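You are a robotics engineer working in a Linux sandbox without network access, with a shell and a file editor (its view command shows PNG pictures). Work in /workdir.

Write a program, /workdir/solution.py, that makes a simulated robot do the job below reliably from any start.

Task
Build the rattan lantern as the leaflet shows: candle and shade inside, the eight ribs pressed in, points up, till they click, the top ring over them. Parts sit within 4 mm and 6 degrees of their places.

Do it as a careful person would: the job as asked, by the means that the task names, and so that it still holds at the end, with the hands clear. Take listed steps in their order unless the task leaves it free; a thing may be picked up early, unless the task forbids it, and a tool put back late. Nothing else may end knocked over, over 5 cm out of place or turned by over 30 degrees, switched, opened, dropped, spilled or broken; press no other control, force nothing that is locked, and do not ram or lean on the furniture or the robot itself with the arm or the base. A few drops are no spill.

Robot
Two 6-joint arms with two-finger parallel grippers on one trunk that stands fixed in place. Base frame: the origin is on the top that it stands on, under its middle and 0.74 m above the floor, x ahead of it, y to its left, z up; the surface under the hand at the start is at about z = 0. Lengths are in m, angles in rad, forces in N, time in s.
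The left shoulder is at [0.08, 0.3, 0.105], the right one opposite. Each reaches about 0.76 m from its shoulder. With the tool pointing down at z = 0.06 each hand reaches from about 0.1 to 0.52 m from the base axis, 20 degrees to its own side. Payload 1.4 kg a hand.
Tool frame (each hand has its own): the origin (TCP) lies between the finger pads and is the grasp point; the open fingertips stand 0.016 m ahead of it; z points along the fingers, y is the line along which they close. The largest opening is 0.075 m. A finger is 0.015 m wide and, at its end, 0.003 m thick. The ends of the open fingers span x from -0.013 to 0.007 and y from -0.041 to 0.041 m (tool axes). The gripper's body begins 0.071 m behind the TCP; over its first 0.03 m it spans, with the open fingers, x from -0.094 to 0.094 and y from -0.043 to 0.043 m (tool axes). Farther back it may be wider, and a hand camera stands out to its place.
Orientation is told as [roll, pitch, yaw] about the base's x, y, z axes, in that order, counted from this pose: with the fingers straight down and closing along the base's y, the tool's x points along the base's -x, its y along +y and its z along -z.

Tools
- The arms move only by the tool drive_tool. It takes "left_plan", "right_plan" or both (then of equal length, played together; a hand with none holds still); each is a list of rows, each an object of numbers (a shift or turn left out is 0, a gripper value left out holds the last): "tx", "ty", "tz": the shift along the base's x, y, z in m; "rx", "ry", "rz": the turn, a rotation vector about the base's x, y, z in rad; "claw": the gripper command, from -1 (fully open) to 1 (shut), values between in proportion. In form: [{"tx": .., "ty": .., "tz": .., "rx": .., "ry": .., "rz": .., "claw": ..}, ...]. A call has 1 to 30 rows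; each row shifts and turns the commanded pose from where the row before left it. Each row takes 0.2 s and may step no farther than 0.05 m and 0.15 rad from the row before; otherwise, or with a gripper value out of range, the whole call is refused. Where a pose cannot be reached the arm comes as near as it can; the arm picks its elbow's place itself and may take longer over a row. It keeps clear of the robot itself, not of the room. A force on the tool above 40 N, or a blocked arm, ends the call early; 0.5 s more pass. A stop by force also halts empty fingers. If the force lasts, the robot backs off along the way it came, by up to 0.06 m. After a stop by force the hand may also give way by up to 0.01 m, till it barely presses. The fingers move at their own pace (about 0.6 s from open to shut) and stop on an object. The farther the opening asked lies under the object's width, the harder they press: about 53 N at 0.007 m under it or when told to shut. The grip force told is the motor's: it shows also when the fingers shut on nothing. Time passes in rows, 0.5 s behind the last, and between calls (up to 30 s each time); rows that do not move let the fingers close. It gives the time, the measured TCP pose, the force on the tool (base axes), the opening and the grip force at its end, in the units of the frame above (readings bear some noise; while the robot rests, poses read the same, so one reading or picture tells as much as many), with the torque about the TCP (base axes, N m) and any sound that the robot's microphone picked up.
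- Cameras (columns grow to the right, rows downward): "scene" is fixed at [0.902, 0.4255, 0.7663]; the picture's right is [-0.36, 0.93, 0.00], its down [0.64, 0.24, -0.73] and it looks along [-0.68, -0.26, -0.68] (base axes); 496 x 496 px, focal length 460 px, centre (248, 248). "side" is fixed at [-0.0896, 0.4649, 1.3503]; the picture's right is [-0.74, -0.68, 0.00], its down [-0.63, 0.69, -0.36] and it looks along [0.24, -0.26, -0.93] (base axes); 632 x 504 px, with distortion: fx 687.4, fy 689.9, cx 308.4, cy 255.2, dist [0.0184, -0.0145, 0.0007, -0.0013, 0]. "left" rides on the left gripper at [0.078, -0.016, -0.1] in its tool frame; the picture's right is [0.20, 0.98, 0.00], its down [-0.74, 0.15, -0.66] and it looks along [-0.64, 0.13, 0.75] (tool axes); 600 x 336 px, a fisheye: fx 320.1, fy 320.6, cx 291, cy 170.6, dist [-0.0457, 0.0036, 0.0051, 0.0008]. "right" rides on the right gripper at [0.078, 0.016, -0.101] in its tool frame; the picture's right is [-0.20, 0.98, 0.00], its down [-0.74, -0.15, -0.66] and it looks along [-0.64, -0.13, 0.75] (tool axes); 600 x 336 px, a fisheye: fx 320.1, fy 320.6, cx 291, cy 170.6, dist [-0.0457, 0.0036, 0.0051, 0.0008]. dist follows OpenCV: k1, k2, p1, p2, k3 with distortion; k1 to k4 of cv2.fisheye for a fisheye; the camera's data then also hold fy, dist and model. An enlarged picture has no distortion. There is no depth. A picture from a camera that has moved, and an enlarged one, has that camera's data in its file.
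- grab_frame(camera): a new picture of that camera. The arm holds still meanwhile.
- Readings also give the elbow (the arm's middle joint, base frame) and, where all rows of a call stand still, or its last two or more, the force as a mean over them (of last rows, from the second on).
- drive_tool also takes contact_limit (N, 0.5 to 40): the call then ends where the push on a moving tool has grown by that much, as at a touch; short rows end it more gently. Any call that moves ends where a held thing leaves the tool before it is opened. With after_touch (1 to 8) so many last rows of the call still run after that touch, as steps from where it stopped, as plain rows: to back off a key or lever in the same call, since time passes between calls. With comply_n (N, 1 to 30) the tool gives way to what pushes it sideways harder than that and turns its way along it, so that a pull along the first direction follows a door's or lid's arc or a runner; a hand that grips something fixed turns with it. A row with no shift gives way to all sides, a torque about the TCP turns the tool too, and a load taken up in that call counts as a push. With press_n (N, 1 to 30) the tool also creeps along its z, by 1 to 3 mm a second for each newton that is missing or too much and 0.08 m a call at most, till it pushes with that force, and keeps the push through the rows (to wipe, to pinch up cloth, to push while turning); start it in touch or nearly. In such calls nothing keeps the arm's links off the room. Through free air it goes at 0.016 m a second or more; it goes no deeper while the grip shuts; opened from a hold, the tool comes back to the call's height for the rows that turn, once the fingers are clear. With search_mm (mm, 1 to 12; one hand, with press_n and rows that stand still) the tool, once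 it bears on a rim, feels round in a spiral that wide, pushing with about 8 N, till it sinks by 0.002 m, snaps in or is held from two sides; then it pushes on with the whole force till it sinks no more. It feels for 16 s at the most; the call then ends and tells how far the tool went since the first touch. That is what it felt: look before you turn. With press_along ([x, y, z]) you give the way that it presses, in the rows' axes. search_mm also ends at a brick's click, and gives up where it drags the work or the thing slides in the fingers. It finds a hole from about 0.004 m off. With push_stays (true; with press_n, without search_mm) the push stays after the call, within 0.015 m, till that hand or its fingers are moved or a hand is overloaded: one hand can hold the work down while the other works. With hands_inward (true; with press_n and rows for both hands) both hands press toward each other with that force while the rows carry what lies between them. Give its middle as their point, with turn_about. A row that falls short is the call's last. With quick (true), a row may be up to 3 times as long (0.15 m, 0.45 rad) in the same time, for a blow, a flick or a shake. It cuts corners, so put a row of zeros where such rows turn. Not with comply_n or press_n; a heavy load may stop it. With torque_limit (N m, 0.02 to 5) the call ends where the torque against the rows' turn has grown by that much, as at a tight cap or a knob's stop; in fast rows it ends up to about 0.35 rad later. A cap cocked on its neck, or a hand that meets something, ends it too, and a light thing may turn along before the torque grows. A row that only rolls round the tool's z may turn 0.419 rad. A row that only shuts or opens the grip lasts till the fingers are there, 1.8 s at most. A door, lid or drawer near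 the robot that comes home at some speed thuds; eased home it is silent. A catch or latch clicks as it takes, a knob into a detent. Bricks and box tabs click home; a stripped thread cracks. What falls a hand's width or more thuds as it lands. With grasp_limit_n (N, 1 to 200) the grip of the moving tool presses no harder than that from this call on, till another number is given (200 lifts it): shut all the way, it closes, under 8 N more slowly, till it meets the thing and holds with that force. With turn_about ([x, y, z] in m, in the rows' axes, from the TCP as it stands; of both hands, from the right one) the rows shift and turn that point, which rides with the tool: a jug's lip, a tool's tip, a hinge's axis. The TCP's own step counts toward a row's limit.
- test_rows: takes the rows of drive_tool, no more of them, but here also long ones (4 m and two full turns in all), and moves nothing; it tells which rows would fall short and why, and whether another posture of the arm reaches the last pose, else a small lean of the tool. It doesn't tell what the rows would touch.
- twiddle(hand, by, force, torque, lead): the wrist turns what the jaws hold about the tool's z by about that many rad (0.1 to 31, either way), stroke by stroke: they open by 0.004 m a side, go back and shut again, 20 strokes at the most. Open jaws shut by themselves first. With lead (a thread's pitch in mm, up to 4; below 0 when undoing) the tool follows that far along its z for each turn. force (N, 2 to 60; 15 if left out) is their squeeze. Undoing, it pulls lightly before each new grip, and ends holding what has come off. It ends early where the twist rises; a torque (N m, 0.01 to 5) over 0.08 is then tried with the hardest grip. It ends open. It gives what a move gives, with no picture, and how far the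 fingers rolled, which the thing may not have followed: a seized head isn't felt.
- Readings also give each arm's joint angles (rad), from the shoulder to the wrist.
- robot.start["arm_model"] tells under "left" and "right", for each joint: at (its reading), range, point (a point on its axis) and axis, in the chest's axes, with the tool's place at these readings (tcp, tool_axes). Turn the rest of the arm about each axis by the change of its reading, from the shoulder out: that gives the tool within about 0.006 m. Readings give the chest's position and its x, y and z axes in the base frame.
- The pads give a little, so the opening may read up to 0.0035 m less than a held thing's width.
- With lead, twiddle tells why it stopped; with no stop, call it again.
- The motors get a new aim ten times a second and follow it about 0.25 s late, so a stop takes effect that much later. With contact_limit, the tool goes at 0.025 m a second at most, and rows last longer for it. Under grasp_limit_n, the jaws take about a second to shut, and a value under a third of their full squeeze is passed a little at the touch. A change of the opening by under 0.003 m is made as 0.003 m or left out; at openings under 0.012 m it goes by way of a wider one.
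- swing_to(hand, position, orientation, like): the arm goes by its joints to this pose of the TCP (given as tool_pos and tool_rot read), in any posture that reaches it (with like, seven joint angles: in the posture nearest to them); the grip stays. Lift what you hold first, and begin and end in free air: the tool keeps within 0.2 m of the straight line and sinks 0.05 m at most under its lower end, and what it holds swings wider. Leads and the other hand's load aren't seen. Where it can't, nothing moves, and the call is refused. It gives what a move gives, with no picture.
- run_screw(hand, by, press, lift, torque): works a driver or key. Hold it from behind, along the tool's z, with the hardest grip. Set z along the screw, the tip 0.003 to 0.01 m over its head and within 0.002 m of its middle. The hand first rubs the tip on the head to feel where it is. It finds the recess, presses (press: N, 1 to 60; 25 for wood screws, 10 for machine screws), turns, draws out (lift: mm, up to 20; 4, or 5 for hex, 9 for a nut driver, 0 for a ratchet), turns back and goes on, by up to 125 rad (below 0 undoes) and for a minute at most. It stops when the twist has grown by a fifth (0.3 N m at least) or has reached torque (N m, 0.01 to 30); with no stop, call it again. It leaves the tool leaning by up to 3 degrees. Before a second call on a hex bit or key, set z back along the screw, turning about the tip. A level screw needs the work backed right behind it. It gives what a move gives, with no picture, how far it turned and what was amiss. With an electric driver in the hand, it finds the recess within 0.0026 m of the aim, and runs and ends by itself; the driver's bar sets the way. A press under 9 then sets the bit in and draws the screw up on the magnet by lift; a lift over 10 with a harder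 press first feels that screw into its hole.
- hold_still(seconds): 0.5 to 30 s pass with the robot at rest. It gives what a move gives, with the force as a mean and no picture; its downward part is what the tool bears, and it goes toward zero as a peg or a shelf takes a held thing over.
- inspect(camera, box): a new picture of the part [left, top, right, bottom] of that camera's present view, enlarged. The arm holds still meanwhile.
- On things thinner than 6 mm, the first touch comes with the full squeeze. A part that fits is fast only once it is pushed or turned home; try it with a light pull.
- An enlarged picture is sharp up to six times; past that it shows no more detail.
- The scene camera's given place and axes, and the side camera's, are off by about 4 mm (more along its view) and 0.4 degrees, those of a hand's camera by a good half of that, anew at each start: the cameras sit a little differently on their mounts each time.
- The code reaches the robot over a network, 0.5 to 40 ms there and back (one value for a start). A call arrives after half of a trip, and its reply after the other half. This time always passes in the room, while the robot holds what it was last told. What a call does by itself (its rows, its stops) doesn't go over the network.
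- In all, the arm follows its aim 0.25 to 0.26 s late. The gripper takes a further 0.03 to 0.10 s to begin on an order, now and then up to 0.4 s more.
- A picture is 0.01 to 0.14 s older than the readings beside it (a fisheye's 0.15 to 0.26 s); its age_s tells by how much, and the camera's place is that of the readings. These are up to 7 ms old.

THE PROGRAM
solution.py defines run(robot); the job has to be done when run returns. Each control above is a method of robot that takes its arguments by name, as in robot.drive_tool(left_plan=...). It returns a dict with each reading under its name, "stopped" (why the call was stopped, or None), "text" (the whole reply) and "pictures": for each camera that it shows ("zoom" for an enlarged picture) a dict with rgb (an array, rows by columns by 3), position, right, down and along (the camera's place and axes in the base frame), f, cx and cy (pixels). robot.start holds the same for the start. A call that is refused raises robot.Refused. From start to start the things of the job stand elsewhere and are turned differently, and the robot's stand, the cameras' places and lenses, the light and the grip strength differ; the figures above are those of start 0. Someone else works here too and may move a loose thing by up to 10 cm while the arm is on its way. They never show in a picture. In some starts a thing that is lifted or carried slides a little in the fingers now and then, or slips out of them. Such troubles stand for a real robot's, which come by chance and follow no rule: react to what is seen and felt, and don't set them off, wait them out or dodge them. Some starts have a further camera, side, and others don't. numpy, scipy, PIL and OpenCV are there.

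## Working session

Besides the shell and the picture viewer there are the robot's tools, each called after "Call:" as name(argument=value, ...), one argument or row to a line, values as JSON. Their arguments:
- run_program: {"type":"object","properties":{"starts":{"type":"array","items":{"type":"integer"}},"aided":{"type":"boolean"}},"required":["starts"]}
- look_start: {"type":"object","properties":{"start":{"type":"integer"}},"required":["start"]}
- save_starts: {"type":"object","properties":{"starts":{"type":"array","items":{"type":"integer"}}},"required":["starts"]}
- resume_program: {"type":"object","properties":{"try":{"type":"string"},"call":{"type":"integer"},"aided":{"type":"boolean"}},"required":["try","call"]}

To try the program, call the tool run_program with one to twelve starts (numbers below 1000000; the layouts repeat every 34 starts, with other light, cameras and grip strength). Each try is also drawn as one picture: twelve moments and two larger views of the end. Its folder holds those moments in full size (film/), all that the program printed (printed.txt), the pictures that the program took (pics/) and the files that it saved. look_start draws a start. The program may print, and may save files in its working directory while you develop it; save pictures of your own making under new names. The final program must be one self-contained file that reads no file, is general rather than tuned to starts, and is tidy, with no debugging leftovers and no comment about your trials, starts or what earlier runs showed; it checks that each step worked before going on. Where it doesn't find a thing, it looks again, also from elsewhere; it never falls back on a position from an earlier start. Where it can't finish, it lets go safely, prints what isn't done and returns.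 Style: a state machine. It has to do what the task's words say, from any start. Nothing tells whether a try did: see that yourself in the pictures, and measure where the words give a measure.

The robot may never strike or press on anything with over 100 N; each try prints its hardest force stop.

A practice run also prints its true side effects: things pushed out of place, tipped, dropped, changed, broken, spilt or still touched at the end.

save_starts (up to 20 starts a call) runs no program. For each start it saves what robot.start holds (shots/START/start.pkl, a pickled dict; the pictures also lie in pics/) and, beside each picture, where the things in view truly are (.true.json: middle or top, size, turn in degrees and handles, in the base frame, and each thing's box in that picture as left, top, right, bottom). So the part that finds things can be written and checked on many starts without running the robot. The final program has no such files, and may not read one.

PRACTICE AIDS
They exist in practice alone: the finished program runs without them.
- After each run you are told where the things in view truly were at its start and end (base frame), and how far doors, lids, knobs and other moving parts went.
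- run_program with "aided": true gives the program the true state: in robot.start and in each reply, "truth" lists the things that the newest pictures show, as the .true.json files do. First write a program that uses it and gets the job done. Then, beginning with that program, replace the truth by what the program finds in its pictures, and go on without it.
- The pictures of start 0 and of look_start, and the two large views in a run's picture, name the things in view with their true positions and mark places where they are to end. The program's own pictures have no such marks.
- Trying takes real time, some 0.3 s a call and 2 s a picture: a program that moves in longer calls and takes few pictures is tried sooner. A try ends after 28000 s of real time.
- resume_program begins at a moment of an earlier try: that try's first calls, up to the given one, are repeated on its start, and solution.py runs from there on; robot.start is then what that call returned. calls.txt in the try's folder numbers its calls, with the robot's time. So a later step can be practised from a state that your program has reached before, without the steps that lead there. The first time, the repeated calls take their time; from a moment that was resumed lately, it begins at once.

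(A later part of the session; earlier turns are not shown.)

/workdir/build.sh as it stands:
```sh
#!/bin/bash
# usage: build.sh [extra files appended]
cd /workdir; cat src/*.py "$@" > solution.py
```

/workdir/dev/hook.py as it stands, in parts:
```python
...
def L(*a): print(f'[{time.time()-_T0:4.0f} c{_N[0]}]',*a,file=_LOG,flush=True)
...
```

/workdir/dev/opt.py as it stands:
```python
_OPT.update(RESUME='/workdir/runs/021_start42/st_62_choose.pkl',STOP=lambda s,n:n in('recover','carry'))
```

```bash
cd /workdir && echo "_OPT.update(VIEWS=True)" > dev/opt.py && cat >> dev/hook.py <<'E'
_run0=run
def run(robot):
    _run0(robot); import resource; L('RSS',resource.getrusage(0).ru_maxrss//1024)
E
./build.sh dev/hook.py && python3 dev/mock.py 0 8 19 2>&1 | cut -c1-170
```

```text
== 0
candlel c1.0 from [-0.07  0.23] hole    0 lean 30 lift 0.12 q5,6 [16. 30.] [ 0. -0.] gap 25 11 vias 0 t 0.1 0.0 
shade l c0.5 from [-0.09  0.36] hole -120 lean 30 lift 0.12 q5,6 [2. 3.] [5. 8.] gap 63 24 vias 1 t 0.1 0.4 
rib   r c1.2 from [ 0.05 -0.3 ] hole   90 lean 59 lift 0.12 q5,6 [8. 5.] [-29. -19.] gap 19 14 vias 1 t 14.8 0.6 
rib   r c1.1 from [ 0.05 -0.24] hole   45 lean 59 lift 0.12 q5,6 [4. 3.] [9. 6.] gap 18 13 vias 1 t 1.0 0.1 
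rib   r c1.8 from [ 0.05 -0.36] hole  135 lean 59 lift 0.12 q5,6 [-4. -2.] [-36. -26.] gap 19 9 vias 2 t 0.7 0.4 
rib   l c1.0 from [-0.04 -0.19] hole    0 lean 52 lift 0.12 q5,6 [-4. -3.] [27. 24.] gap 32 13 vias 0 t 0.9 0.0 
rib   r c1.7 from [ 0.05 -0.19] hole -135 lean 55 lift 0.12 q5,6 [0. 0.] [13.  9.] gap 23 14 vias 0 t 0.9 0.0 
rib   l c1.0 from [-0.04 -0.24] hole  -45 lean 52 lift 0.12 q5,6 [0. 0.] [-9. -7.] gap 32 12 vias 0 t 0.9 0.0 
rib   l c2.1 from [-0.04 -0.3 ] hole  180 lean 45 lift 0.08 q5,6 [11. 12.] [34. 43.] gap 30 9 vias 1 t 0.8 0.1 
rib   r c1.9 from [-0.04 -0.36] hole  -90 lean 45 lift 0.12 q5,6 [24. 26.] [-27. -31.] gap 61 9 vias 0 t 0.7 0.0 
ring  l c0.9 from [0.08 0.19] hole    0 lean 30 lift 0.12 q5,6 [1. 2.] [-3. -5.] gap 42 11 vias 1 t 0.1 0.1 
== 8
candlel c2.4 from [-0.15  0.29] hole  102 lean 90 lift 0.08 q5,6 [  0. -48.] [ 13. -52.] gap 22 25 vias 0 t 0.6 0.0 ASIDE [0.27 0.38 0.03] [-0.76  0.66  0.  ]
candlel c1.6 from [-0.05  0.23] hole    0 lean 60 lift 0.12 q5,6 [-31.  71.] [ 0. -0.] gap 16 15 vias 3 t 0.1 0.1 
shade l c0.5 from [-0.01  0.34] hole   75 lean 40 lift 0.12 q5,6 [0. 1.] [6. 7.] gap 90 25 vias 1 t 0.1 0.2 
rib   r c1.2 from [ 0.05 -0.3 ] hole   90 lean 59 lift 0.12 q5,6 [8. 5.] [-29. -19.] gap 19 14 vias 2 t 14.0 0.4 
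rib   r c1.1 from [ 0.05 -0.24] hole   45 lean 59 lift 0.12 q5,6 [4. 3.] [9. 6.] gap 18 13 vias 1 t 1.3 0.2 
rib   r c1.8 from [ 0.05 -0.36] hole  135 lean 59 lift 0.12 q5,6 [-4. -2.] [-36. -26.] gap 19 9 vias 2 t 1.0 0.6 
rib   l c1.0 from [-0.04 -0.19] hole    0 lean 52 lift 0.12 q5,6 [-4. -3.] [27. 24.] gap 32 13 vias 0 t 1.1 0.0 
rib   l c1.0 from [-0.04 -0.24] hole  -45 lean 52 lift 0.12 q5,6 [0. 0.] [-9. -7.] gap 32 12 vias 0 t 1.2 0.0 
rib   l c1.9 from [ 0.05 -0.19] hole  180 lean 45 lift 0.12 q5,6 [-2. -2.] [34. 43.] gap 48 9 vias 0 t 1.0 0.0 
rib   l c1.5 from [-0.04 -0.3 ] hole  -90 lean 52 lift 0.12 q5,6 [3. 3.] [-34. -31.] gap 32 10 vias 0 t 0.9 0.0 
rib   r c1.9 from [-0.04 -0.36] hole -135 lean 45 lift 0.12 q5,6 [24. 26.] [10. 10.] gap 61 8 vias 0 t 0.6 0.0 
ring  l c0.9 from [0.05 0.18] hole   62 lean 30 lift 0.12 q5,6 [ 0. -0.] [ -6. -11.] gap 96 11 vias 1 t 0.1 0.4 
== 19
candlel c1.1 from [-0.08  0.25] hole    0 lean 30 lift 0.12 q5,6 [21. 41.] [-1. -2.] gap 19 11 vias 0 t 0.1 0.0 
shade l c0.5 from [-0.08  0.37] hole -135 lean 30 lift 0.12 q5,6 [ 8. 13.] [0. 0.] gap 59 24 vias 1 t 0.1 0.5 
rib   r c1.1 from [ 0.05 -0.36] hole   90 lean 52 lift 0.12 q5,6 [-2. -2.] [-28. -25.] gap 27 13 vias 1 t 14.4 0.5 
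rib   r c1.0 from [ 0.05 -0.3 ] hole   45 lean 52 lift 0.12 q5,6 [-2. -2.] [6. 4.] gap 27 12 vias 1 t 1.2 0.1 
rib   l c1.7 from [-0.04 -0.19] hole  135 lean 45 lift 0.12 q5,6 [0. 0.] [-4. -4.] gap 33 8 vias 1 t 1.1 0.3 
rib   l c1.2 from [ 0.05 -0.19] hole    0 lean 52 lift 0.12 q5,6 [2. 1.] [33. 30.] gap 29 13 vias 0 t 1.1 0.0 
rib   l c1.0 from [-0.04 -0.24] hole  -45 lean 52 lift 0.12 q5,6 [3. 2.] [-1. -1.] gap 32 12 vias 0 t 0.9 0.0 
rib   l c2.3 from [ 0.05 -0.24] hole  180 lean 55 lift 0.12 q5,6 [-5. -4.] [42. 39.] gap 65 12 vias 0 t 0.9 0.0 
rib   l c1.5 from [-0.04 -0.3 ] hole  -90 lean 59 lift 0.12 q5,6 [-5. -3.] [-19. -12.] gap 39 10 vias 1 t 0.9 0.4 
rib   r c1.9 from [-0.04 -0.36] hole -135 lean 45 lift 0.12 q5,6 [22. 24.] [8. 8.] gap 38 8 vias 0 t 0.8 0.0 
ring  l c0.9 from [0.08 0.19] hole   62 lean 30 lift 0.12 q5,6 [4. 6.] [-1. -2.] gap 71 11 vias 1 t 0.1 0.1 
```

Call:
run_program(
  starts=[42,38,37,34,36,35],
)

```text
start 42: the program ran to its end; ended at 851 s after 500 calls; force stops 0; side effects: none; picture: runs/024_start42/film.png
truly, at the start (base frame, m): battery candle middle [0.133, 0.441, 0.022], turned 89.0 degrees; woven shade middle [0.31, 0.485, 0.062], turned -90.0 degrees; top ring middle [0.368, 0.326, 0.017], turned 171.0 degrees; cane rib middle [0.285, -0.04, 0.084], turned -90.0 degrees; cane rib middle [0.285, -0.095, 0.084], turned -90.0 degrees; cane rib middle [0.285, -0.15, 0.084], turned -90.0 degrees; cane rib middle [0.285, -0.205, 0.084], turned -90.0 degrees; cane rib middle [0.37, -0.04, 0.084], turned -90.0 degrees; cane rib middle [0.37, -0.095, 0.084], turned -90.0 degrees; cane rib middle [0.37, -0.15, 0.084], turned -90.0 degrees; cane rib middle [0.37, -0.205, 0.084], turned -90.0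 degrees; lantern base middle [0.32, 0.15, 0.024], turned -90.0 degrees; lantern work board middle [0.34, 0.15, 0.018], turned -90.0 degrees; leaflet middle [0.613, 0.094, 0.133], turned -92.0 degrees; teal work t-shirt middle [0.466, 0.698, 0.046], its own corners (two of the hem, then the upper outer ends) [[0.509, 0.797, 0.002], [0.49, 0.765, 0.002], [0.426, 0.795, 0.031], [0.44, 0.794, 0.004]], the middle of its top edge [0.445, 0.64, 0.079], 12% lying open
truly, at the end (base frame, m): battery candle middle [0.322, 0.149, 0.069], turned -117.0 degrees; woven shade middle [0.322, 0.149, 0.084], turned -166.0 degrees; top ring middle [0.321, 0.149, 0.144], turned 135.0 degrees; cane rib middle [0.378, 0.15, 0.092], turned -30.0 degrees; cane rib middle [0.361, 0.109, 0.092], turned -52.0 degrees; cane rib middle [0.321, 0.092, 0.092], turned -101.0 degrees; cane rib middle [0.264, 0.149, 0.092], turned -26.0 degrees; cane rib middle [0.28, 0.19, 0.092], turned -31.0 degrees; cane rib middle [0.361, 0.19, 0.092], turned -72.0 degrees; cane rib middle [0.321, 0.206, 0.092], turned -15.0 degrees; cane rib middle [0.281, 0.109, 0.092], turned -66.0 degrees; lantern base middle [0.321, 0.149, 0.024], turned -90.0 degrees; lantern work board middle [0.34, 0.15, 0.018], turned -90.0 degrees; teal work t-shirt middle [0.466, 0.698, 0.046], its own corners (two of the hem, then the upper outer ends) [[0.509, 0.797, 0.002], [0.49, 0.765, 0.002], [0.426, 0.795, 0.031], [0.44, 0.794, 0.004]], the middle of its top edge [0.445, 0.64, 0.079], 12% lying open
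The candle is laid down, to be taken anew.
grasp: the left arm stopped: stopped in row 7 (left hand): the held thing left the tool; the commanded pose is now the measured one
The lantern is built.
769 s, 500 calls

start 38: the program ran to its end; ended at 953 s after 524 calls; force stops 0; side effects: none; picture: runs/024_start38/film.png
truly, at the start (base frame, m): battery candle middle [0.223, 0.351, 0.047], turned 127.0 degrees; woven shade middle [0.23, 0.499, 0.062], turned 135.0 degrees; top ring middle [0.395, 0.345, 0.017], turned -90.0 degrees; cane rib middle [0.285, -0.04, 0.084], turned -90.0 degrees; cane rib middle [0.285, -0.095, 0.084], turned -90.0 degrees; cane rib middle [0.285, -0.15, 0.084], turned -90.0 degrees; cane rib middle [0.285, -0.205, 0.084], turned -90.0 degrees; cane rib middle [0.37, -0.04, 0.084], turned -90.0 degrees; cane rib middle [0.37, -0.095, 0.084], turned -90.0 degrees; cane rib middle [0.37, -0.15, 0.084], turned -90.0 degrees; cane rib middle [0.37, -0.205, 0.084], turned -90.0 degrees; lantern base middle [0.32, 0.15, 0.024], turned -90.0 degrees; leaflet middle [0.626, 0.242, 0.133], turned -86.0 degrees; lantern work board middle [0.34, 0.15, 0.018], turned -90.0 degrees; teal work t-shirt middle [0.466, 0.698, 0.046], its own corners (two of the hem, then the upper outer ends) [[0.509, 0.797, 0.002], [0.49, 0.765, 0.002], [0.426, 0.795, 0.031], [0.44, 0.794, 0.004]], the middle of its top edge [0.445, 0.64, 0.079], 12% lying open
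truly, at the end (base frame, m): battery candle middle [0.311, 0.668, 0.023], turned -26.0 degrees; woven shade middle [0.321, 0.149, 0.084], turned 79.0 degrees; top ring middle [0.32, 0.149, 0.144], turned -135.0 degrees; cane rib middle [0.279, 0.189, 0.092], turned -72.0 degrees; cane rib middle [0.36, 0.189, 0.092], turned -75.0 degrees; cane rib middle [0.319, 0.206, 0.092], turned -14.0 degrees; cane rib middle [0.263, 0.148, 0.092], turned -19.0 degrees; cane rib middle [0.377, 0.149, 0.092], turned -35.0 degrees; cane rib middle [0.36, 0.108, 0.092], turned -76.0 degrees; cane rib middle [0.32, 0.092, 0.092], turned -80.0 degrees; cane rib middle [0.279, 0.108, 0.092], turned -47.0 degrees; lantern base middle [0.32, 0.149, 0.024], turned -90.0 degrees; lantern work board middle [0.34, 0.15, 0.018], turned -90.0 degrees; teal work t-shirt middle [0.466, 0.699, 0.046], its own corners (two of the hem, then the upper outer ends) [[0.509, 0.797, 0.002], [0.49, 0.765, 0.002], [0.427, 0.795, 0.031], [0.44, 0.794, 0.004]], the middle of its top edge [0.445, 0.64, 0.079], 12% lying open
grasp: the candle is not where it was seen
approach: the left arm stopped: stopped in row 11 (left hand): the held thing left the tool; the commanded pose is now the measured one
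carry: the right arm stopped: stopped in row 11 (right hand): the held thing left the tool; the commanded pose is now the measured one
The rib is laid down, to be taken anew.
The lantern is built.
826 s, 524 calls

start 37: the program ran to its end; ended at 841 s after 514 calls; force stops 0; side effects: none; picture: runs/024_start37/film.png
truly, at the start (base frame, m): battery candle middle [0.262, 0.383, 0.047], turned 55.0 degrees; woven shade middle [0.28, 0.586, 0.058], turned 90.0 degrees; top ring middle [0.395, 0.345, 0.017], turned -90.0 degrees; cane rib middle [0.285, -0.04, 0.084], turned -90.0 degrees; cane rib middle [0.285, -0.095, 0.084], turned -90.0 degrees; cane rib middle [0.285, -0.15, 0.084], turned -90.0 degrees; cane rib middle [0.285, -0.205, 0.084], turned -90.0 degrees; cane rib middle [0.37, -0.04, 0.084], turned -90.0 degrees; cane rib middle [0.37, -0.095, 0.084], turned -90.0 degrees; cane rib middle [0.37, -0.15, 0.084], turned -90.0 degrees; cane rib middle [0.37, -0.205, 0.084], turned -90.0 degrees; lantern base middle [0.32, 0.15, 0.024], turned -90.0 degrees; lantern work board middle [0.34, 0.15, 0.018], turned -90.0 degrees; leaflet middle [0.599, 0.068, 0.133], turned -90.0 degrees; teal work t-shirt middle [0.466, 0.698, 0.046], its own corners (two of the hem, then the upper outer ends) [[0.509, 0.797, 0.002], [0.49, 0.765, 0.002], [0.426, 0.795, 0.031], [0.44, 0.794, 0.004]], the middle of its top edge [0.445, 0.64, 0.079], 12% lying open
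truly, at the end (base frame, m): battery candle middle [0.32, 0.151, 0.069], turned -16.0 degrees; woven shade middle [0.32, 0.151, 0.084], turned -1.0 degrees; top ring middle [0.319, 0.149, 0.144], turned -136.0 degrees; cane rib middle [0.279, 0.191, 0.092], turned -70.0 degrees; cane rib middle [0.376, 0.15, 0.092], turned -32.0 degrees; cane rib middle [0.262, 0.151, 0.092], turned -32.0 degrees; cane rib middle [0.279, 0.11, 0.092], turned -40.0 degrees; cane rib middle [0.359, 0.11, 0.092], turned -79.0 degrees; cane rib middle [0.319, 0.093, 0.092], turned -108.0 degrees; cane rib middle [0.36, 0.19, 0.092], turned -58.0 degrees; cane rib middle [0.32, 0.207, 0.092], turned -17.0 degrees; lantern base middle [0.319, 0.15, 0.024], turned -90.0 degrees; lantern work board middle [0.34, 0.15, 0.018], turned -90.0 degrees; teal work t-shirt middle [0.466, 0.698, 0.046], its own corners (two of the hem, then the upper outer ends) [[0.509, 0.797, 0.002], [0.49, 0.765, 0.002], [0.426, 0.795, 0.031], [0.44, 0.794, 0.004]], the middle of its top edge [0.445, 0.64, 0.079], 12% lying open
grasp: the shade is not where it was seen
The lantern is built.
785 s, 514 calls

start 34: the program ran to its end; ended at 1032 s after 664 calls; force stops 0; side effects: none; picture: runs/024_start34/film.png
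truly, at the start (base frame, m): battery candle middle [0.251, 0.382, 0.047], turned -117.0 degrees; woven shade middle [0.229, 0.511, 0.062], turned 80.0 degrees; top ring middle [0.395, 0.345, 0.017], turned -90.0 degrees; cane rib middle [0.285, -0.04, 0.084], turned -90.0 degrees; cane rib middle [0.285, -0.095, 0.084], turned -90.0 degrees; cane rib middle [0.285, -0.15, 0.084], turned -90.0 degrees; cane rib middle [0.285, -0.205, 0.084], turned -90.0 degrees; cane rib middle [0.37, -0.04, 0.084], turned -90.0 degrees; cane rib middle [0.37, -0.095, 0.084], turned -90.0 degrees; cane rib middle [0.37, -0.15, 0.084], turned -90.0 degrees; cane rib middle [0.37, -0.205, 0.084], turned -90.0 degrees; lantern base middle [0.32, 0.15, 0.024], turned -90.0 degrees; lantern work board middle [0.34, 0.15, 0.018], turned -90.0 degrees; leaflet middle [0.626, 0.228, 0.133], turned -88.0 degrees; teal work t-shirt middle [0.466, 0.698, 0.046], its own corners (two of the hem, then the upper outer ends) [[0.509, 0.797, 0.002], [0.49, 0.765, 0.002], [0.426, 0.795, 0.031], [0.44, 0.794, 0.004]], the middle of its top edge [0.445, 0.64, 0.079], 12% lying open; tape gun board middle [0.275, -0.05, -0.216], turned -90.0 degrees
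truly, at the end (base frame, m): battery candle middle [0.322, 0.15, 0.069], turned -108.0 degrees; woven shade middle [0.323, 0.149, 0.084], turned 4.0 degrees; top ring middle [0.323, 0.151, 0.144], turned -135.0 degrees; cane rib middle [0.379, 0.15, 0.092], turned -32.0 degrees; cane rib middle [0.281, 0.191, 0.092], turned -82.0 degrees; cane rib middle [0.322, 0.093, 0.092], turned -119.0 degrees; cane rib middle [0.265, 0.15, 0.092], turned -27.0 degrees; cane rib middle [0.362, 0.11, 0.092], turned -77.0 degrees; cane rib middle [0.362, 0.19, 0.092], turned -44.0 degrees; cane rib middle [0.322, 0.207, 0.092], turned -17.0 degrees; cane rib middle [0.281, 0.11, 0.092], turned -60.0 degrees; lantern base middle [0.322, 0.15, 0.024], turned -90.0 degrees; lantern work board middle [0.34, 0.15, 0.018], turned -90.0 degrees; teal work t-shirt middle [0.466, 0.698, 0.046], its own corners (two of the hem, then the upper outer ends) [[0.509, 0.797, 0.002], [0.49, 0.765, 0.002], [0.426, 0.795, 0.031], [0.44, 0.794, 0.004]], the middle of its top edge [0.445, 0.64, 0.079], 12% lying open
grasp: the candle is not where it was seen
grasp: the candle is not where it was seen
grasp: the left arm stopped: stopped in row 9 (left hand): the held thing left the tool; the commanded pose is now the measured one
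insert: the rib does not go in
grasp: the rib is not where it was seen
The lantern is built.
917 s, 664 calls

start 36: the program ran to its end; ended at 859 s after 512 calls; force stops 0; side effects: none; picture: runs/024_start36/film.png
truly, at the start (base frame, m): battery candle middle [0.202, 0.429, 0.047], turned 134.0 degrees; woven shade middle [0.31, 0.485, 0.062], turned -90.0 degrees; top ring middle [0.395, 0.345, 0.017], turned -90.0 degrees; cane rib middle [0.285, -0.04, 0.084], turned -90.0 degrees; cane rib middle [0.285, -0.095, 0.084], turned -90.0 degrees; cane rib middle [0.285, -0.15, 0.084], turned -90.0 degrees; cane rib middle [0.285, -0.205, 0.084], turned -90.0 degrees; cane rib middle [0.37, -0.04, 0.084], turned -90.0 degrees; cane rib middle [0.37, -0.095, 0.084], turned -90.0 degrees; cane rib middle [0.37, -0.15, 0.084], turned -90.0 degrees; cane rib middle [0.37, -0.205, 0.084], turned -90.0 degrees; lantern base middle [0.32, 0.15, 0.024], turned -90.0 degrees; lantern work board middle [0.34, 0.15, 0.018], turned -90.0 degrees; leaflet middle [0.631, 0.22, 0.133], turned -91.0 degrees; teal work t-shirt middle [0.466, 0.698, 0.046], its own corners (two of the hem, then the upper outer ends) [[0.509, 0.797, 0.002], [0.49, 0.765, 0.002], [0.426, 0.795, 0.031], [0.44, 0.794, 0.004]], the middle of its top edge [0.445, 0.64, 0.079], 12% lying open
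truly, at the end (base frame, m): battery candle middle [0.322, 0.15, 0.069], turned 35.0 degrees; woven shade middle [0.322, 0.151, 0.084], turned 165.0 degrees; top ring middle [0.322, 0.151, 0.144], turned -135.0 degrees; cane rib middle [0.378, 0.151, 0.092], turned -31.0 degrees; cane rib middle [0.362, 0.11, 0.092], turned -71.0 degrees; cane rib middle [0.264, 0.15, 0.092], turned -31.0 degrees; cane rib middle [0.322, 0.093, 0.092], turned -1.0 degrees; cane rib middle [0.281, 0.19, 0.092], turned -29.0 degrees; cane rib middle [0.361, 0.191, 0.092], turned -51.0 degrees; cane rib middle [0.321, 0.207, 0.092], turned -38.0 degrees; cane rib middle [0.281, 0.11, 0.092], turned -58.0 degrees; lantern base middle [0.321, 0.15, 0.024], turned -90.0 degrees; lantern work board middle [0.34, 0.15, 0.018], turned -90.0 degrees; teal work t-shirt middle [0.466, 0.698, 0.046], its own corners (two of the hem, then the upper outer ends) [[0.509, 0.797, 0.002], [0.49, 0.765, 0.002], [0.426, 0.795, 0.031], [0.44, 0.794, 0.004]], the middle of its top edge [0.445, 0.64, 0.079], 12% lying open
grasp: the shade is not where it was seen
grasp: the shade is not where it was seen
grasp: the shade is not where it was seen
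The lantern is built.
762 s, 512 calls

start 35: the program ran to its end; ended at 812 s after 525 calls; force stops 0; side effects: none; picture: runs/024_start35/film.png
truly, at the start (base frame, m): battery candle middle [0.138, 0.184, 0.022], turned -89.0 degrees; woven shade middle [0.244, 0.495, 0.062], turned 10.0 degrees; top ring middle [0.395, 0.345, 0.017], turned -90.0 degrees; cane rib middle [0.285, -0.04, 0.084], turned -90.0 degrees; cane rib middle [0.285, -0.095, 0.084], turned -90.0 degrees; cane rib middle [0.285, -0.15, 0.084], turned -90.0 degrees; cane rib middle [0.285, -0.205, 0.084], turned -90.0 degrees; cane rib middle [0.37, -0.04, 0.084], turned -90.0 degrees; cane rib middle [0.37, -0.095, 0.084], turned -90.0 degrees; cane rib middle [0.37, -0.15, 0.084], turned -90.0 degrees; cane rib middle [0.37, -0.205, 0.084], turned -90.0 degrees; lantern base middle [0.32, 0.15, 0.024], turned -90.0 degrees; lantern work board middle [0.34, 0.15, 0.018], turned -90.0 degrees; leaflet middle [0.595, 0.138, 0.133], turned -90.0 degrees; teal work t-shirt middle [0.466, 0.698, 0.046], its own corners (two of the hem, then the upper outer ends) [[0.509, 0.797, 0.002], [0.49, 0.765, 0.002], [0.426, 0.795, 0.031], [0.44, 0.794, 0.004]], the middle of its top edge [0.445, 0.64, 0.079], 12% lying open
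truly, at the end (base frame, m): battery candle middle [0.322, 0.15, 0.069], turned 117.0 degrees; woven shade middle [0.323, 0.149, 0.084], turned -65.0 degrees; top ring middle [0.322, 0.151, 0.144], turned -135.0 degrees; cane rib middle [0.281, 0.19, 0.092], turned -70.0 degrees; cane rib middle [0.378, 0.15, 0.092], turned -30.0 degrees; cane rib middle [0.264, 0.15, 0.092], turned -30.0 degrees; cane rib middle [0.281, 0.11, 0.092], turned -40.0 degrees; cane rib middle [0.362, 0.11, 0.092], turned -76.0 degrees; cane rib middle [0.361, 0.191, 0.092], turned -56.0 degrees; cane rib middle [0.322, 0.093, 0.092], turned -81.0 degrees; cane rib middle [0.321, 0.207, 0.092], turned -16.0 degrees; lantern base middle [0.321, 0.15, 0.024], turned -90.0 degrees; lantern work board middle [0.34, 0.15, 0.018], turned -90.0 degrees; teal work t-shirt middle [0.466, 0.698, 0.046], its own corners (two of the hem, then the upper outer ends) [[0.509, 0.797, 0.002], [0.49, 0.765, 0.002], [0.426, 0.795, 0.031], [0.44, 0.794, 0.004]], the middle of its top edge [0.445, 0.64, 0.079], 12% lying open
The candle is laid down, to be taken anew.
grasp: the ring is not where it was seen
The lantern is built.
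789 s, 525 calls
```

```bash
cd /workdir && grep -h "RSS\|base before\|base after" runs/024*/log.txt; awk '/STATE choose/{f=1} f' runs/024_start38/log.txt | cut -c1-210 | head -130
```

```text
[  29 c26] base before [322.9, 141.6, 9.0] -0.02 [5.9, 4.8, 0.0, 0.0, 0.0, 6.8]
[  29 c26] base after [314.1, 144.1, 9.0] -0.23
[ 917 c664] RSS 236
[  29 c25] base before [320.5, 154.0, 9.0] -0.13 [4.8, 5.8, 0.0, 0.0, 0.0, 6.8]
[  29 c25] base after [320.9, 152.4, 9.0] -0.01
[ 789 c525] RSS 259
[  29 c26] base before [316.5, 146.1, 9.0] 0.3 [5.0, 5.7, 0.0, 0.0, 0.0, 6.7]
[  29 c26] base after [315.5, 147.9, 9.0] 0.21
[ 762 c512] RSS 246
[  34 c33] base before [327.8, 145.3, 9.0] 4.17 [9.4, 9.2, 0.0, 0.0, 0.0, 44.2]
[  34 c33] base after [326.1, 143.2, 9.0] -0.05
[ 785 c514] RSS 259
[  35 c34] base before [326.7, 148.2, 9.0] 3.09 [9.4, 9.2, 0.0, 0.0, 0.0, 44.1]
[  35 c34] base after [326.5, 149.7, 9.0] 0.23
[ 826 c524] RSS 241
[  30 c27] base before [313.1, 149.9, 9.0] 0.06 [5.0, 6.6, 0.0, 0.0, 0.0, 6.5]
[  30 c27] base after [314.0, 149.4, 9.0] 0.18
[ 769 c500] RSS 260
[ 196 c69] STATE choose 
[ 196 c69]   plan c1.1 left part [229.0, 350.8, 8.9] lean 30 lift 0.12 goal [0.0, 0.0, 21.5] seat True q [29.0, -8.0, 128.0, 30.0, 90.0, -0.0]
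[ 196 c69] STATE approach candle left w4.7
[ 205 c70]    tr l True to [219.4, 421.7, 153.3] err [-0.1, -0.2, -1.0]
[ 206 c71]    f40 candle 0.84 le61/73 at [229.4, 350.0, 9.3] d [0.4, -0.7, 0.4] tilt [0.1, -0.4] sd [0.5, 0.4, 0.5, 4.7]
[ 206 c71]    f41 candle 0.88 le64/73 at [229.4, 350.0, 9.0] d [0.4, -0.8, 0.1] tilt [0.5, -0.6] sd [0.5, 0.4, 0.5, 5.2]
[ 206 c71]   refind True 1.1
[ 209 c73]    tr l True to [205.5, 320.7, 110.1] err [0.5, -0.1, 0.7]
[ 210 c75]    f42 shade 0.84 sc109/124 si99/125 at [234.9, 498.2, 9.6] d [-0.5, -0.1, -0.3] tilt [0.1, 0.1] sd [2.1, 2.1, 1.3, 4.4]
[ 211 c76]    f43 candle 0.78 le56/73 at [229.1, 353.3, 10.5] d [-0.3, 3.3, 1.2] tilt [0.0, -0.3] sd [0.4, 0.4, 0.4, 6.0]
[ 212 c76]    f44 candle 0.78 le56/73 at [229.2, 353.4, 10.4] d [-0.3, 3.4, 1.2] tilt [0.1, -0.1] sd [0.4, 0.5, 0.4, 9.2]
[ 212 c76]   refind False 3.6
[ 212 c76] STATE grasp candle left w65.9
[ 212 c77]    mv l err [-0.4, 1.6, 0.2] lag [6.2, 2.2, -0.6, 0.9, -0.0, 2.9] F [-0.5, -1.3, 0.3] 
[ 213 c78]    f45 candle 0.46 le33/74 at [228.5, 354.5, 14.5] d [-0.7, 1.2, 4.1] tilt [0.1, -0.3] sd [0.5, 0.6, 0.4, 7.2]
[ 213 c78]    f46 candle 0.42 le31/74 at [228.2, 354.3, 14.6] d [-0.9, 1.0, 4.2] tilt [0.6, 0.3] sd [0.5, 0.6, 0.4, 11.0]
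[ 213 c78] PRINT grasp: the candle is not where it was seen
[ 213 c78] STATE recover candle left w65.9
[ 214 c80]    mv l err [0.9, -0.4, 0.1] lag [14.5, 3.0, -1.4, 6.8, 11.4, 13.3] F [-1.3, -0.7, -1.3] 
[ 215 c81]    tr l True to [250.5, 409.9, 280.0] err [-1.3, 0.1, -0.3]
[ 215 c82]    tr r True to [250.5, -410.1, 280.0] err [0.6, -0.6, -0.2]
[ 215 c82] STATE survey candle left w4.2
[ 217 c83]    tr l True to [299.7, 467.0, 300.0] err [-0.9, 0.2, 0.3]
[ 218 c85]    tr l True to [224.7, 298.3, 285.3] err [0.2, 2.5, -0.2]
[ 222 c88]    tr l True to [177.2, 453.6, 226.7] err [-1.0, -0.3, -0.1]
[ 224 c90]    tr l True to [250.5, 409.9, 280.0] err [-0.6, -0.3, -0.1]
[ 226 c92]    f47 shade 0.66 le60/103 le59/87 le61/75 sc77/124 si79/125 at [234.2, 497.0, 9.5] d [-0.7, -1.1, -0.1] tilt [0.4, 0.3] sd [1.6, 1.3, 1.1, 4.7]
[ 228 c92]    f48 rib 0.73 le13/16 sc42/64 si12/12 at [294.8, -100.1, 5.8] d [-0.7, -0.5, 0.5] tilt [-0.6, 1.3] sd [2.0, 2.2, 1.5, 15.6]
[ 229 c92]    f49 rib 0.73 le14/20 sc43/57 si6/9 at [295.4, -43.8, 4.8] d [-0.4, -0.3, 0.4] tilt [-0.7, 0.7] sd [2.0, 2.2, 1.4, 15.7]
[ 230 c92]    f50 rib 0.78 sc48/57 si41/57 at [298.8, -156.7, 5.6] d [-0.9, 0.3, 0.2] tilt [-2.6, 3.2] sd [2.2, 2.3, 1.6, 10.5]
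[ 230 c92]    f51 rib 0.84 sc48/57 at [381.6, -43.4, 4.0] d [-0.3, -0.0, -0.2] tilt [-1.4, 1.8] sd [2.2, 2.2, 1.5, 11.5]
[ 231 c92]    f52 rib 0.78 le0/3 sc42/51 at [382.0, -100.9, -0.6] d [-0.4, -0.0, -0.2] tilt [-0.3, 1.5] sd [2.3, 2.4, 1.7, 12.3]
[ 232 c92]    f53 rib 0.87 sc48/56 si51/58 at [294.0, -211.7, 5.1] d [-0.0, -0.6, -0.1] tilt [-1.6, 2.4] sd [2.2, 2.4, 1.6, 11.3]
[ 233 c92]    f54 rib 0.80 le0/4 sc43/50 at [381.1, -155.6, 2.4] d [-0.4, 0.1, -0.2] tilt [-0.8, 1.5] sd [2.3, 2.4, 1.5, 14.6]
[ 234 c92]    f55 rib 0.83 sc48/57 si17/21 at [380.9, -211.4, 4.5] d [-0.5, 0.0, -0.0] tilt [-1.0, 0.9] sd [2.4, 2.5, 1.6, 16.3]
[ 235 c92]    f56 ring 0.63 le45/82 le114/184 le91/151 sc67/110 si102/140 at [402.1, 345.2, 7.5] d [0.3, -1.7, -0.5] tilt [0.2, 0.3] sd [1.4, 1.3, 1.0, 5.1]
[ 236 c92]    cand candle [(0.51, [224, 345, 15], 0), (0.21, [247, 331, 10], 11), (0.2, [476, 403, 3], 9), (0.19, [487, 331, 5], 2)]
[ 237 c92]    f57 candle 0.81 le43/61 le55/69 le59/72 sc61/72 si63/75 at [228.9, 348.2, 7.6] d [4.7, 3.7, -7.6] tilt [-0.3, 0.6] sd [1.6, 1.4, 1.4, 5.7]
[ 238 c92] STATE choose 
[ 238 c92]   plan c1.4 left part [228.9, 348.2, 7.6] lean 15 lift 0.08 goal [0.0, 0.0, 21.5] seat True q [29.0, 5.0, 113.0, 48.0, 90.0, -0.0]
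[ 238 c92] STATE approach candle left w4.2
[ 241 c93]    tr l True to [339.8, 361.2, 94.7] err [-1.7, -0.5, 0.5]
[ 242 c94]    f58 candle 0.79 le56/72 at [226.8, 351.7, 8.8] d [-2.1, 3.5, 1.2] tilt [-0.2, -0.4] sd [0.4, 0.4, 0.5, 4.8]
[ 242 c94]    f59 candle 0.77 le55/72 at [226.8, 351.8, 8.9] d [-2.1, 3.6, 1.3] tilt [-0.0, -0.6] sd [0.4, 0.4, 0.5, 5.7]
[ 242 c94]   refind True 3.8
[ 244 c95]    tr l True to [209.5, 360.7, 117.2] err [-0.3, 0.2, 0.3]
[ 246 c97]    f60 shade 0.83 sc114/124 si92/125 at [233.6, 497.1, 9.2] d [-0.6, 0.1, -0.3] tilt [0.1, 0.1] sd [2.3, 2.2, 1.4, 4.3]
[ 246 c98]    f61 candle 0.88 le63/73 at [228.4, 350.3, 8.9] d [1.6, -1.5, 0.1] tilt [0.3, -0.4] sd [0.4, 0.4, 0.5, 3.6]
[ 247 c98]    f62 candle 0.84 le61/73 at [228.5, 350.2, 8.5] d [1.8, -1.6, -0.3] tilt [0.8, -0.5] sd [0.5, 0.4, 0.5, 4.1]
[ 247 c98]   refind False 2.4
[ 247 c98] STATE grasp candle left w66.1
[ 247 c99]    mv l err [-0.4, -0.2, 0.3] lag [1.8, 0.8, 0.5, -2.6, 2.7, 4.4] F [0.6, 0.9, 1.5] 
[ 248 c100]    f63 candle 0.81 le60/74 at [229.1, 350.9, 8.8] d [0.7, 0.6, -0.1] tilt [0.6, -0.4] sd [0.4, 0.4, 0.4, 3.5]
[ 248 c100]    f64 candle 0.84 le62/74 at [229.1, 350.9, 8.7] d [0.7, 0.7, -0.2] tilt [0.7, -0.4] sd [0.4, 0.4, 0.4, 4.0]
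[ 248 c100]   refind False 1.0
[ 249 c101]    mv l err [-0.3, -0.4, 0.3] lag [1.8, 0.8, 0.5, -2.6, 2.7, 4.4] F [-0.6, 0.0, 0.7] 
[ 250 c102]    f65 candle 0.70 le51/73 at [228.9, 351.2, 9.3] d [-0.2, 0.3, 0.4] tilt [0.7, -0.4] sd [0.4, 0.4, 0.4, 4.0]
[ 250 c102]    f66 candle 0.70 le51/73 at [228.8, 351.3, 9.2] d [-0.3, 0.4, 0.4] tilt [0.9, -0.6] sd [0.4, 0.4, 0.4, 5.5]
[ 250 c102]   refind False 0.5
[ 252 c104]    mv l err [-1.8, 0.8, 0.1] lag [5.6, 5.8, -2.3, -4.3, 2.0, 7.8] F [-0.7, -0.7, -2.1] 
[ 252 c104] STATE carry candle left w44.2
[ 254 c105]    tr l True to [326.7, 149.7, 96.4] err [-1.9, 0.6, 0.2]
[ 257 c106]    tr r True to [225.9, -4.2, 174.8] err [1.0, -1.0, -0.6]
[ 257 c106] STATE align candle left w44.2
[ 258 c107]    f67 shape 0.86 ri152/176 eye 1.2 5.7
[ 259 c108]    f68 shape 0.92 le122/132 eye 0.6 0.7
[ 259 c108]    f69 candle 0.60 ri22/30 le27/53 at [324.6, 150.0, 62.0] d [0.1, -0.3, 1.1] tilt [-0.6, 0.3] sd [0.2, 0.2, 0.2, 5.1]
[ 259 c108]   miss rtz [-1.9, -0.5, 0.4] turn 0.7
[ 260 c109]    mv l err [-1.1, 0.7, 0.1] lag [0.1, 5.6, -6.1, 2.8, -0.2, -1.0] F [1.3, -0.6, -0.1] 
[ 262 c110]    f70 shape 0.83 ri137/166 eye 0.9 4.0
[ 263 c111]    f71 shape 0.91 le118/130 eye 1.3 2.0
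[ 263 c111]    f72 candle 0.63 ri23/29 le28/54 at [325.5, 149.6, 42.7] d [0.0, -0.7, 0.1] tilt [-0.2, 0.1] sd [0.2, 0.2, 0.2, 3.7]
[ 263 c111]   miss rtz [-1.2, 0.0, 0.1] turn 0.3
[ 264 c112]    mv l err [-0.6, 0.3, 0.3] lag [-0.3, 9.7, -9.8, 4.9, -1.2, -3.0] F [-0.5, 0.9, -1.1] 
[ 265 c113]    f73 shape 0.82 ri136/167 eye 0.7 3.3
[ 266 c114]    f74 shape 0.90 le118/131 eye 1.3 4.1
[ 266 c114]    f75 candle 0.56 ri19/29 le27/55 at [325.8, 149.7, 42.7] d [-0.1, -0.3, -0.1] tilt [-0.3, 0.1] sd [0.2, 0.2, 0.2, 3.5]
[ 266 c114]   miss rtz [-0.6, -0.1, 0.3] turn 0.3
[ 266 c114] STATE insert candle left w44.2
[ 267 c115]    mv l err [-0.4, -0.3, -1.0] lag [-2.1, 4.6, -6.8, 1.2, -3.3, -6.3] F [-1.0, 0.3, 0.7] 
[ 268 c116]    mv l err [-0.7, -0.0, 3.5] lag [-2.1, 4.6, -6.8, 1.2, -3.3, -6.3] F [-0.1, -0.5, 9.9]  part rtz [-0.7, -0.3, 0.5]
[ 268 c116] STATE release candle left w44.2
[ 268 c118]    mv l err [-0.4, 0.4, 0.1] lag [-1.6, 7.6, -9.9, 3.1, -3.2, -6.3] F [-1.0, 0.1, -0.6] 
[ 268 c118] STATE check candle left w62.1
[ 270 c119]    f76 shape 0.86 ri128/150 eye 0.6 2.7
[ 271 c120]    f77 shape 0.92 le97/105 eye 1.1 4.4
[ 271 c120]    f78 candle 0.66 ri35/59 le49/71 at [325.9, 150.1, 31.2] d [-0.6, 0.3, 0.7] tilt [-0.1, -0.0] sd [0.2, 0.2, 0.2, 4.6]
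[ 271 c120] STATE choose 
[ 271 c120]   plan c0.5 left part [233.6, 497.1, 9.2] lean 30 lift 0.12 goal [-0.0, -0.0, 21.5] seat True q [39.0, -10.0, 115.0, 45.0, 94.0, 8.0]
[ 271 c120] STATE approach shade left w62.1
[ 278 c122]    !! left None stopped in row 11 (left hand): the held thing left the tool; the commanded pose is now the measured one [-0.5, -0.2, -0.2] _elbow: [0.07, 0.3809, 0.3621]
right_tool_pos: [0.2214, -0.0059, 0.1753]
right_tool_rot: [0.234, -0.871, 1.51]
right_force: [0.4, 0.9, -0.6]
right_torque: [-0.03, 0.01, 0.01]
right_grip_width: 0.0039
right_grip_force: 0.0
right_joint angles: [0.792, -0.138, 0.0, 1.913, 0.789, 0.845, -0.602]
right_elbow: [0.049, -0.3109, 0.3668]
left joints allow a turn about the tool's z of: [3.84, -0.349]
chest position: [0.0, -0.0001, 0.1052]
chest axes: [[1.0, 0.0, 0.0], [0.0, 1.0, 0.0], [0.0, 0.0, 1.0]]
stopped in row 11 (left hand): the held thing left the tool; the commanded pose is now the measured one
[ 278 c122] PRINT approach: the left arm stopped: stopped in row 11 (left hand): the held thing left the tool; the commanded pose is now the measured one
[ 278 c122] STATE recover shade left w3.7
[ 280 c124]    mv l err [1.6, -0.7, -0.0] lag [-4.5, 3.9, -3.8, 4.4, -2.7, -10.6] F [1.1, -0.5, -0.8] 
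[ 280 c125]    mv r err [2.3, 0.2, -0.4] lag [2.4, -4.6, 4.3, -1.2, -1.9, 0.3] F [-1.2, -0.8, -2.2] 
[ 282 c126]    tr l True to [250.5, 409.9, 280.0] err [0.3, -0.1, -0.0]
[ 284 c127]    tr r True to [250.5, -410.1, 280.0] err [2.4, -0.3, -0.6]
[ 284 c127] STATE survey shade left w3.4
[ 285 c128]    tr l True to [270.9, 477.3, 355.6] err [-0.4, -1.7, -0.5]
[ 287 c130]    tr l True to [134.5, 752.7, 288.5] err [-1.3, -0.3, 2.3]
[ 289 c132]    tr l True to [309.1, 356.5, 233.9] err [0.3, 0.7, 0.2]
[ 291 c134]    tr l True to [250.5, 409.9, 280.0] err [1.1, 0.3, -0.2]
[ 294 c136]    f79 shade 0.64 le80/120 le64/105 le93/124 sc66/124 si79/125 at [234.2, 499.3, 10.2] d [0.6, 2.2, 0.9] tilt [0.1, -0.4] sd [1.6, 1.4, 1.0, 4.4]
[ 295 c136]    f80 rib 0.78 sc44/57 si5/6 at [294.1, -100.1, 5.5] d [-0.7, 0.0, -0.2] tilt [-2.2, 2.2] sd [2.8, 2.9, 1.8, 17.9]
[ 296 c136]    f81 rib 0.74 sc43/57 si6/10 at [294.8, -42.3, 3.4] d [-0.5, 1.5, -1.4] tilt [-1.4, 2.2] sd [2.7, 2.8, 1.7, 19.1]
[ 298 c136]    f82 rib 0.81 sc51/57 si41/57 at [297.3, -156.2, 5.8] d [-1.5, 0.5, 0.2] tilt [-3.1, 3.9] sd [2.8, 2.9, 1.9, 9.9]
[ 298 c136]    f83 rib 0.93 sc53/57 at [380.9, -43.4, 3.7] d [-0.6, 0.0, -0.2] tilt [-2.8, 3.0] sd [2.9, 2.9, 1.8, 10.2]
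[ 299 c136]    f84 rib 0.94 sc48/51 at [381.4, -100.9, -0.9] d [-0.6, -0.0, -0.3] tilt [-2.1, 3.3] sd [3.0, 3.1, 2.0, 11.2]
[ 301 c136]    f85 rib 0.90 sc51/56 si52/58 at [293.7, -212.1, 5.1] d [-0.3, -0.4, -0.0] tilt [-2.8, 3.9] sd [2.8, 3.0, 1.8, 10.4]
[ 301 c136]    f86 rib 0.93 sc52/56 at [380.5, -155.6, 2.2] d [-0.6, 0.0, -0.2] tilt [-2.4, 3.0] sd [3.0, 3.1, 1.8, 11.3]
[ 302 c136]    f87 rib 0.88 sc52/57 si16/20 at [380.5, -211.7, 4.5] d [-0.5, -0.3, -0.0] tilt [-3.4, 3.3] sd [3.0, 3.1, 1.8, 11.6]
[ 303 c136]    f88 ring 0.67 sc68/112 si102/140 at [401.4, 345.1, 7.4] d [-0.7, -0.1, -0.1] tilt [0.0, 0.4] sd [2.3, 2.2, 1.4, 6.9]
[ 303 c136] STATE choose 
[ 303 c136]   plan c0.8 left part [234.2, 499.3, 10.2] lean 30 lift 0.12 goal [0.0, 0.0, 21.5] seat True q [23.0, -12.0, 117.0, 45.0, 94.0, 7.0]
[ 303 c136] STATE approach shade left w3.4
[ 306 c137]    tr l True to [321.8, 442.0, 159.1] err [-0.8, -1.2, 0.3]
[ 307 c138]    f89 shade 0.66 le81/122 at [234.4, 500.1, 10.8] d [0.2, 0.8, 0.6] tilt [-0.0, -0.7] sd [0.6, 0.6, 0.5, 3.8]
[ 308 c138]    f90 shade 0.69 le83/122 at [234.6, 500.1, 10.9] d [0.4, 0.8, 0.7] tilt [-0.1, -0.7] sd [0.6, 0.6, 0.5, 4.0]
```

```bash
cd /workdir; ls; wc -l src/*.py; cat build.sh; cat dev/opt.py; cat /tmp/ed.py
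```

```text
build.sh
dev
pics
runs
shots
solution.py
src
start0
state
v
   135 src/a_geom.py
    77 src/b1_space.py
   345 src/b_view.py
   128 src/b_wkit.py
   126 src/b_xfind.py
   192 src/c_arm.py
   357 src/d_rig.py
   350 src/e_plan.py
   246 src/f_sight.py
   342 src/g_job.py
  2298 total
#!/bin/bash
# usage: build.sh [extra files appended]
cd /workdir; cat src/*.py "$@" > solution.py
_OPT.update(VIEWS=True)
def sub(path,a,b):
    path='/workdir/src/'+path; s=open(path).read(); assert s.count(a)==1,(path,s.count(a),a); open(path,'w').write(s.replace(a,b))
def between(path,a,b,new):
    path='/workdir/src/'+path; s=open(path).read(); i=s.index(a); j=s.index(b,i); open(path,'w').write(s[:i]+new+s[j:])
```

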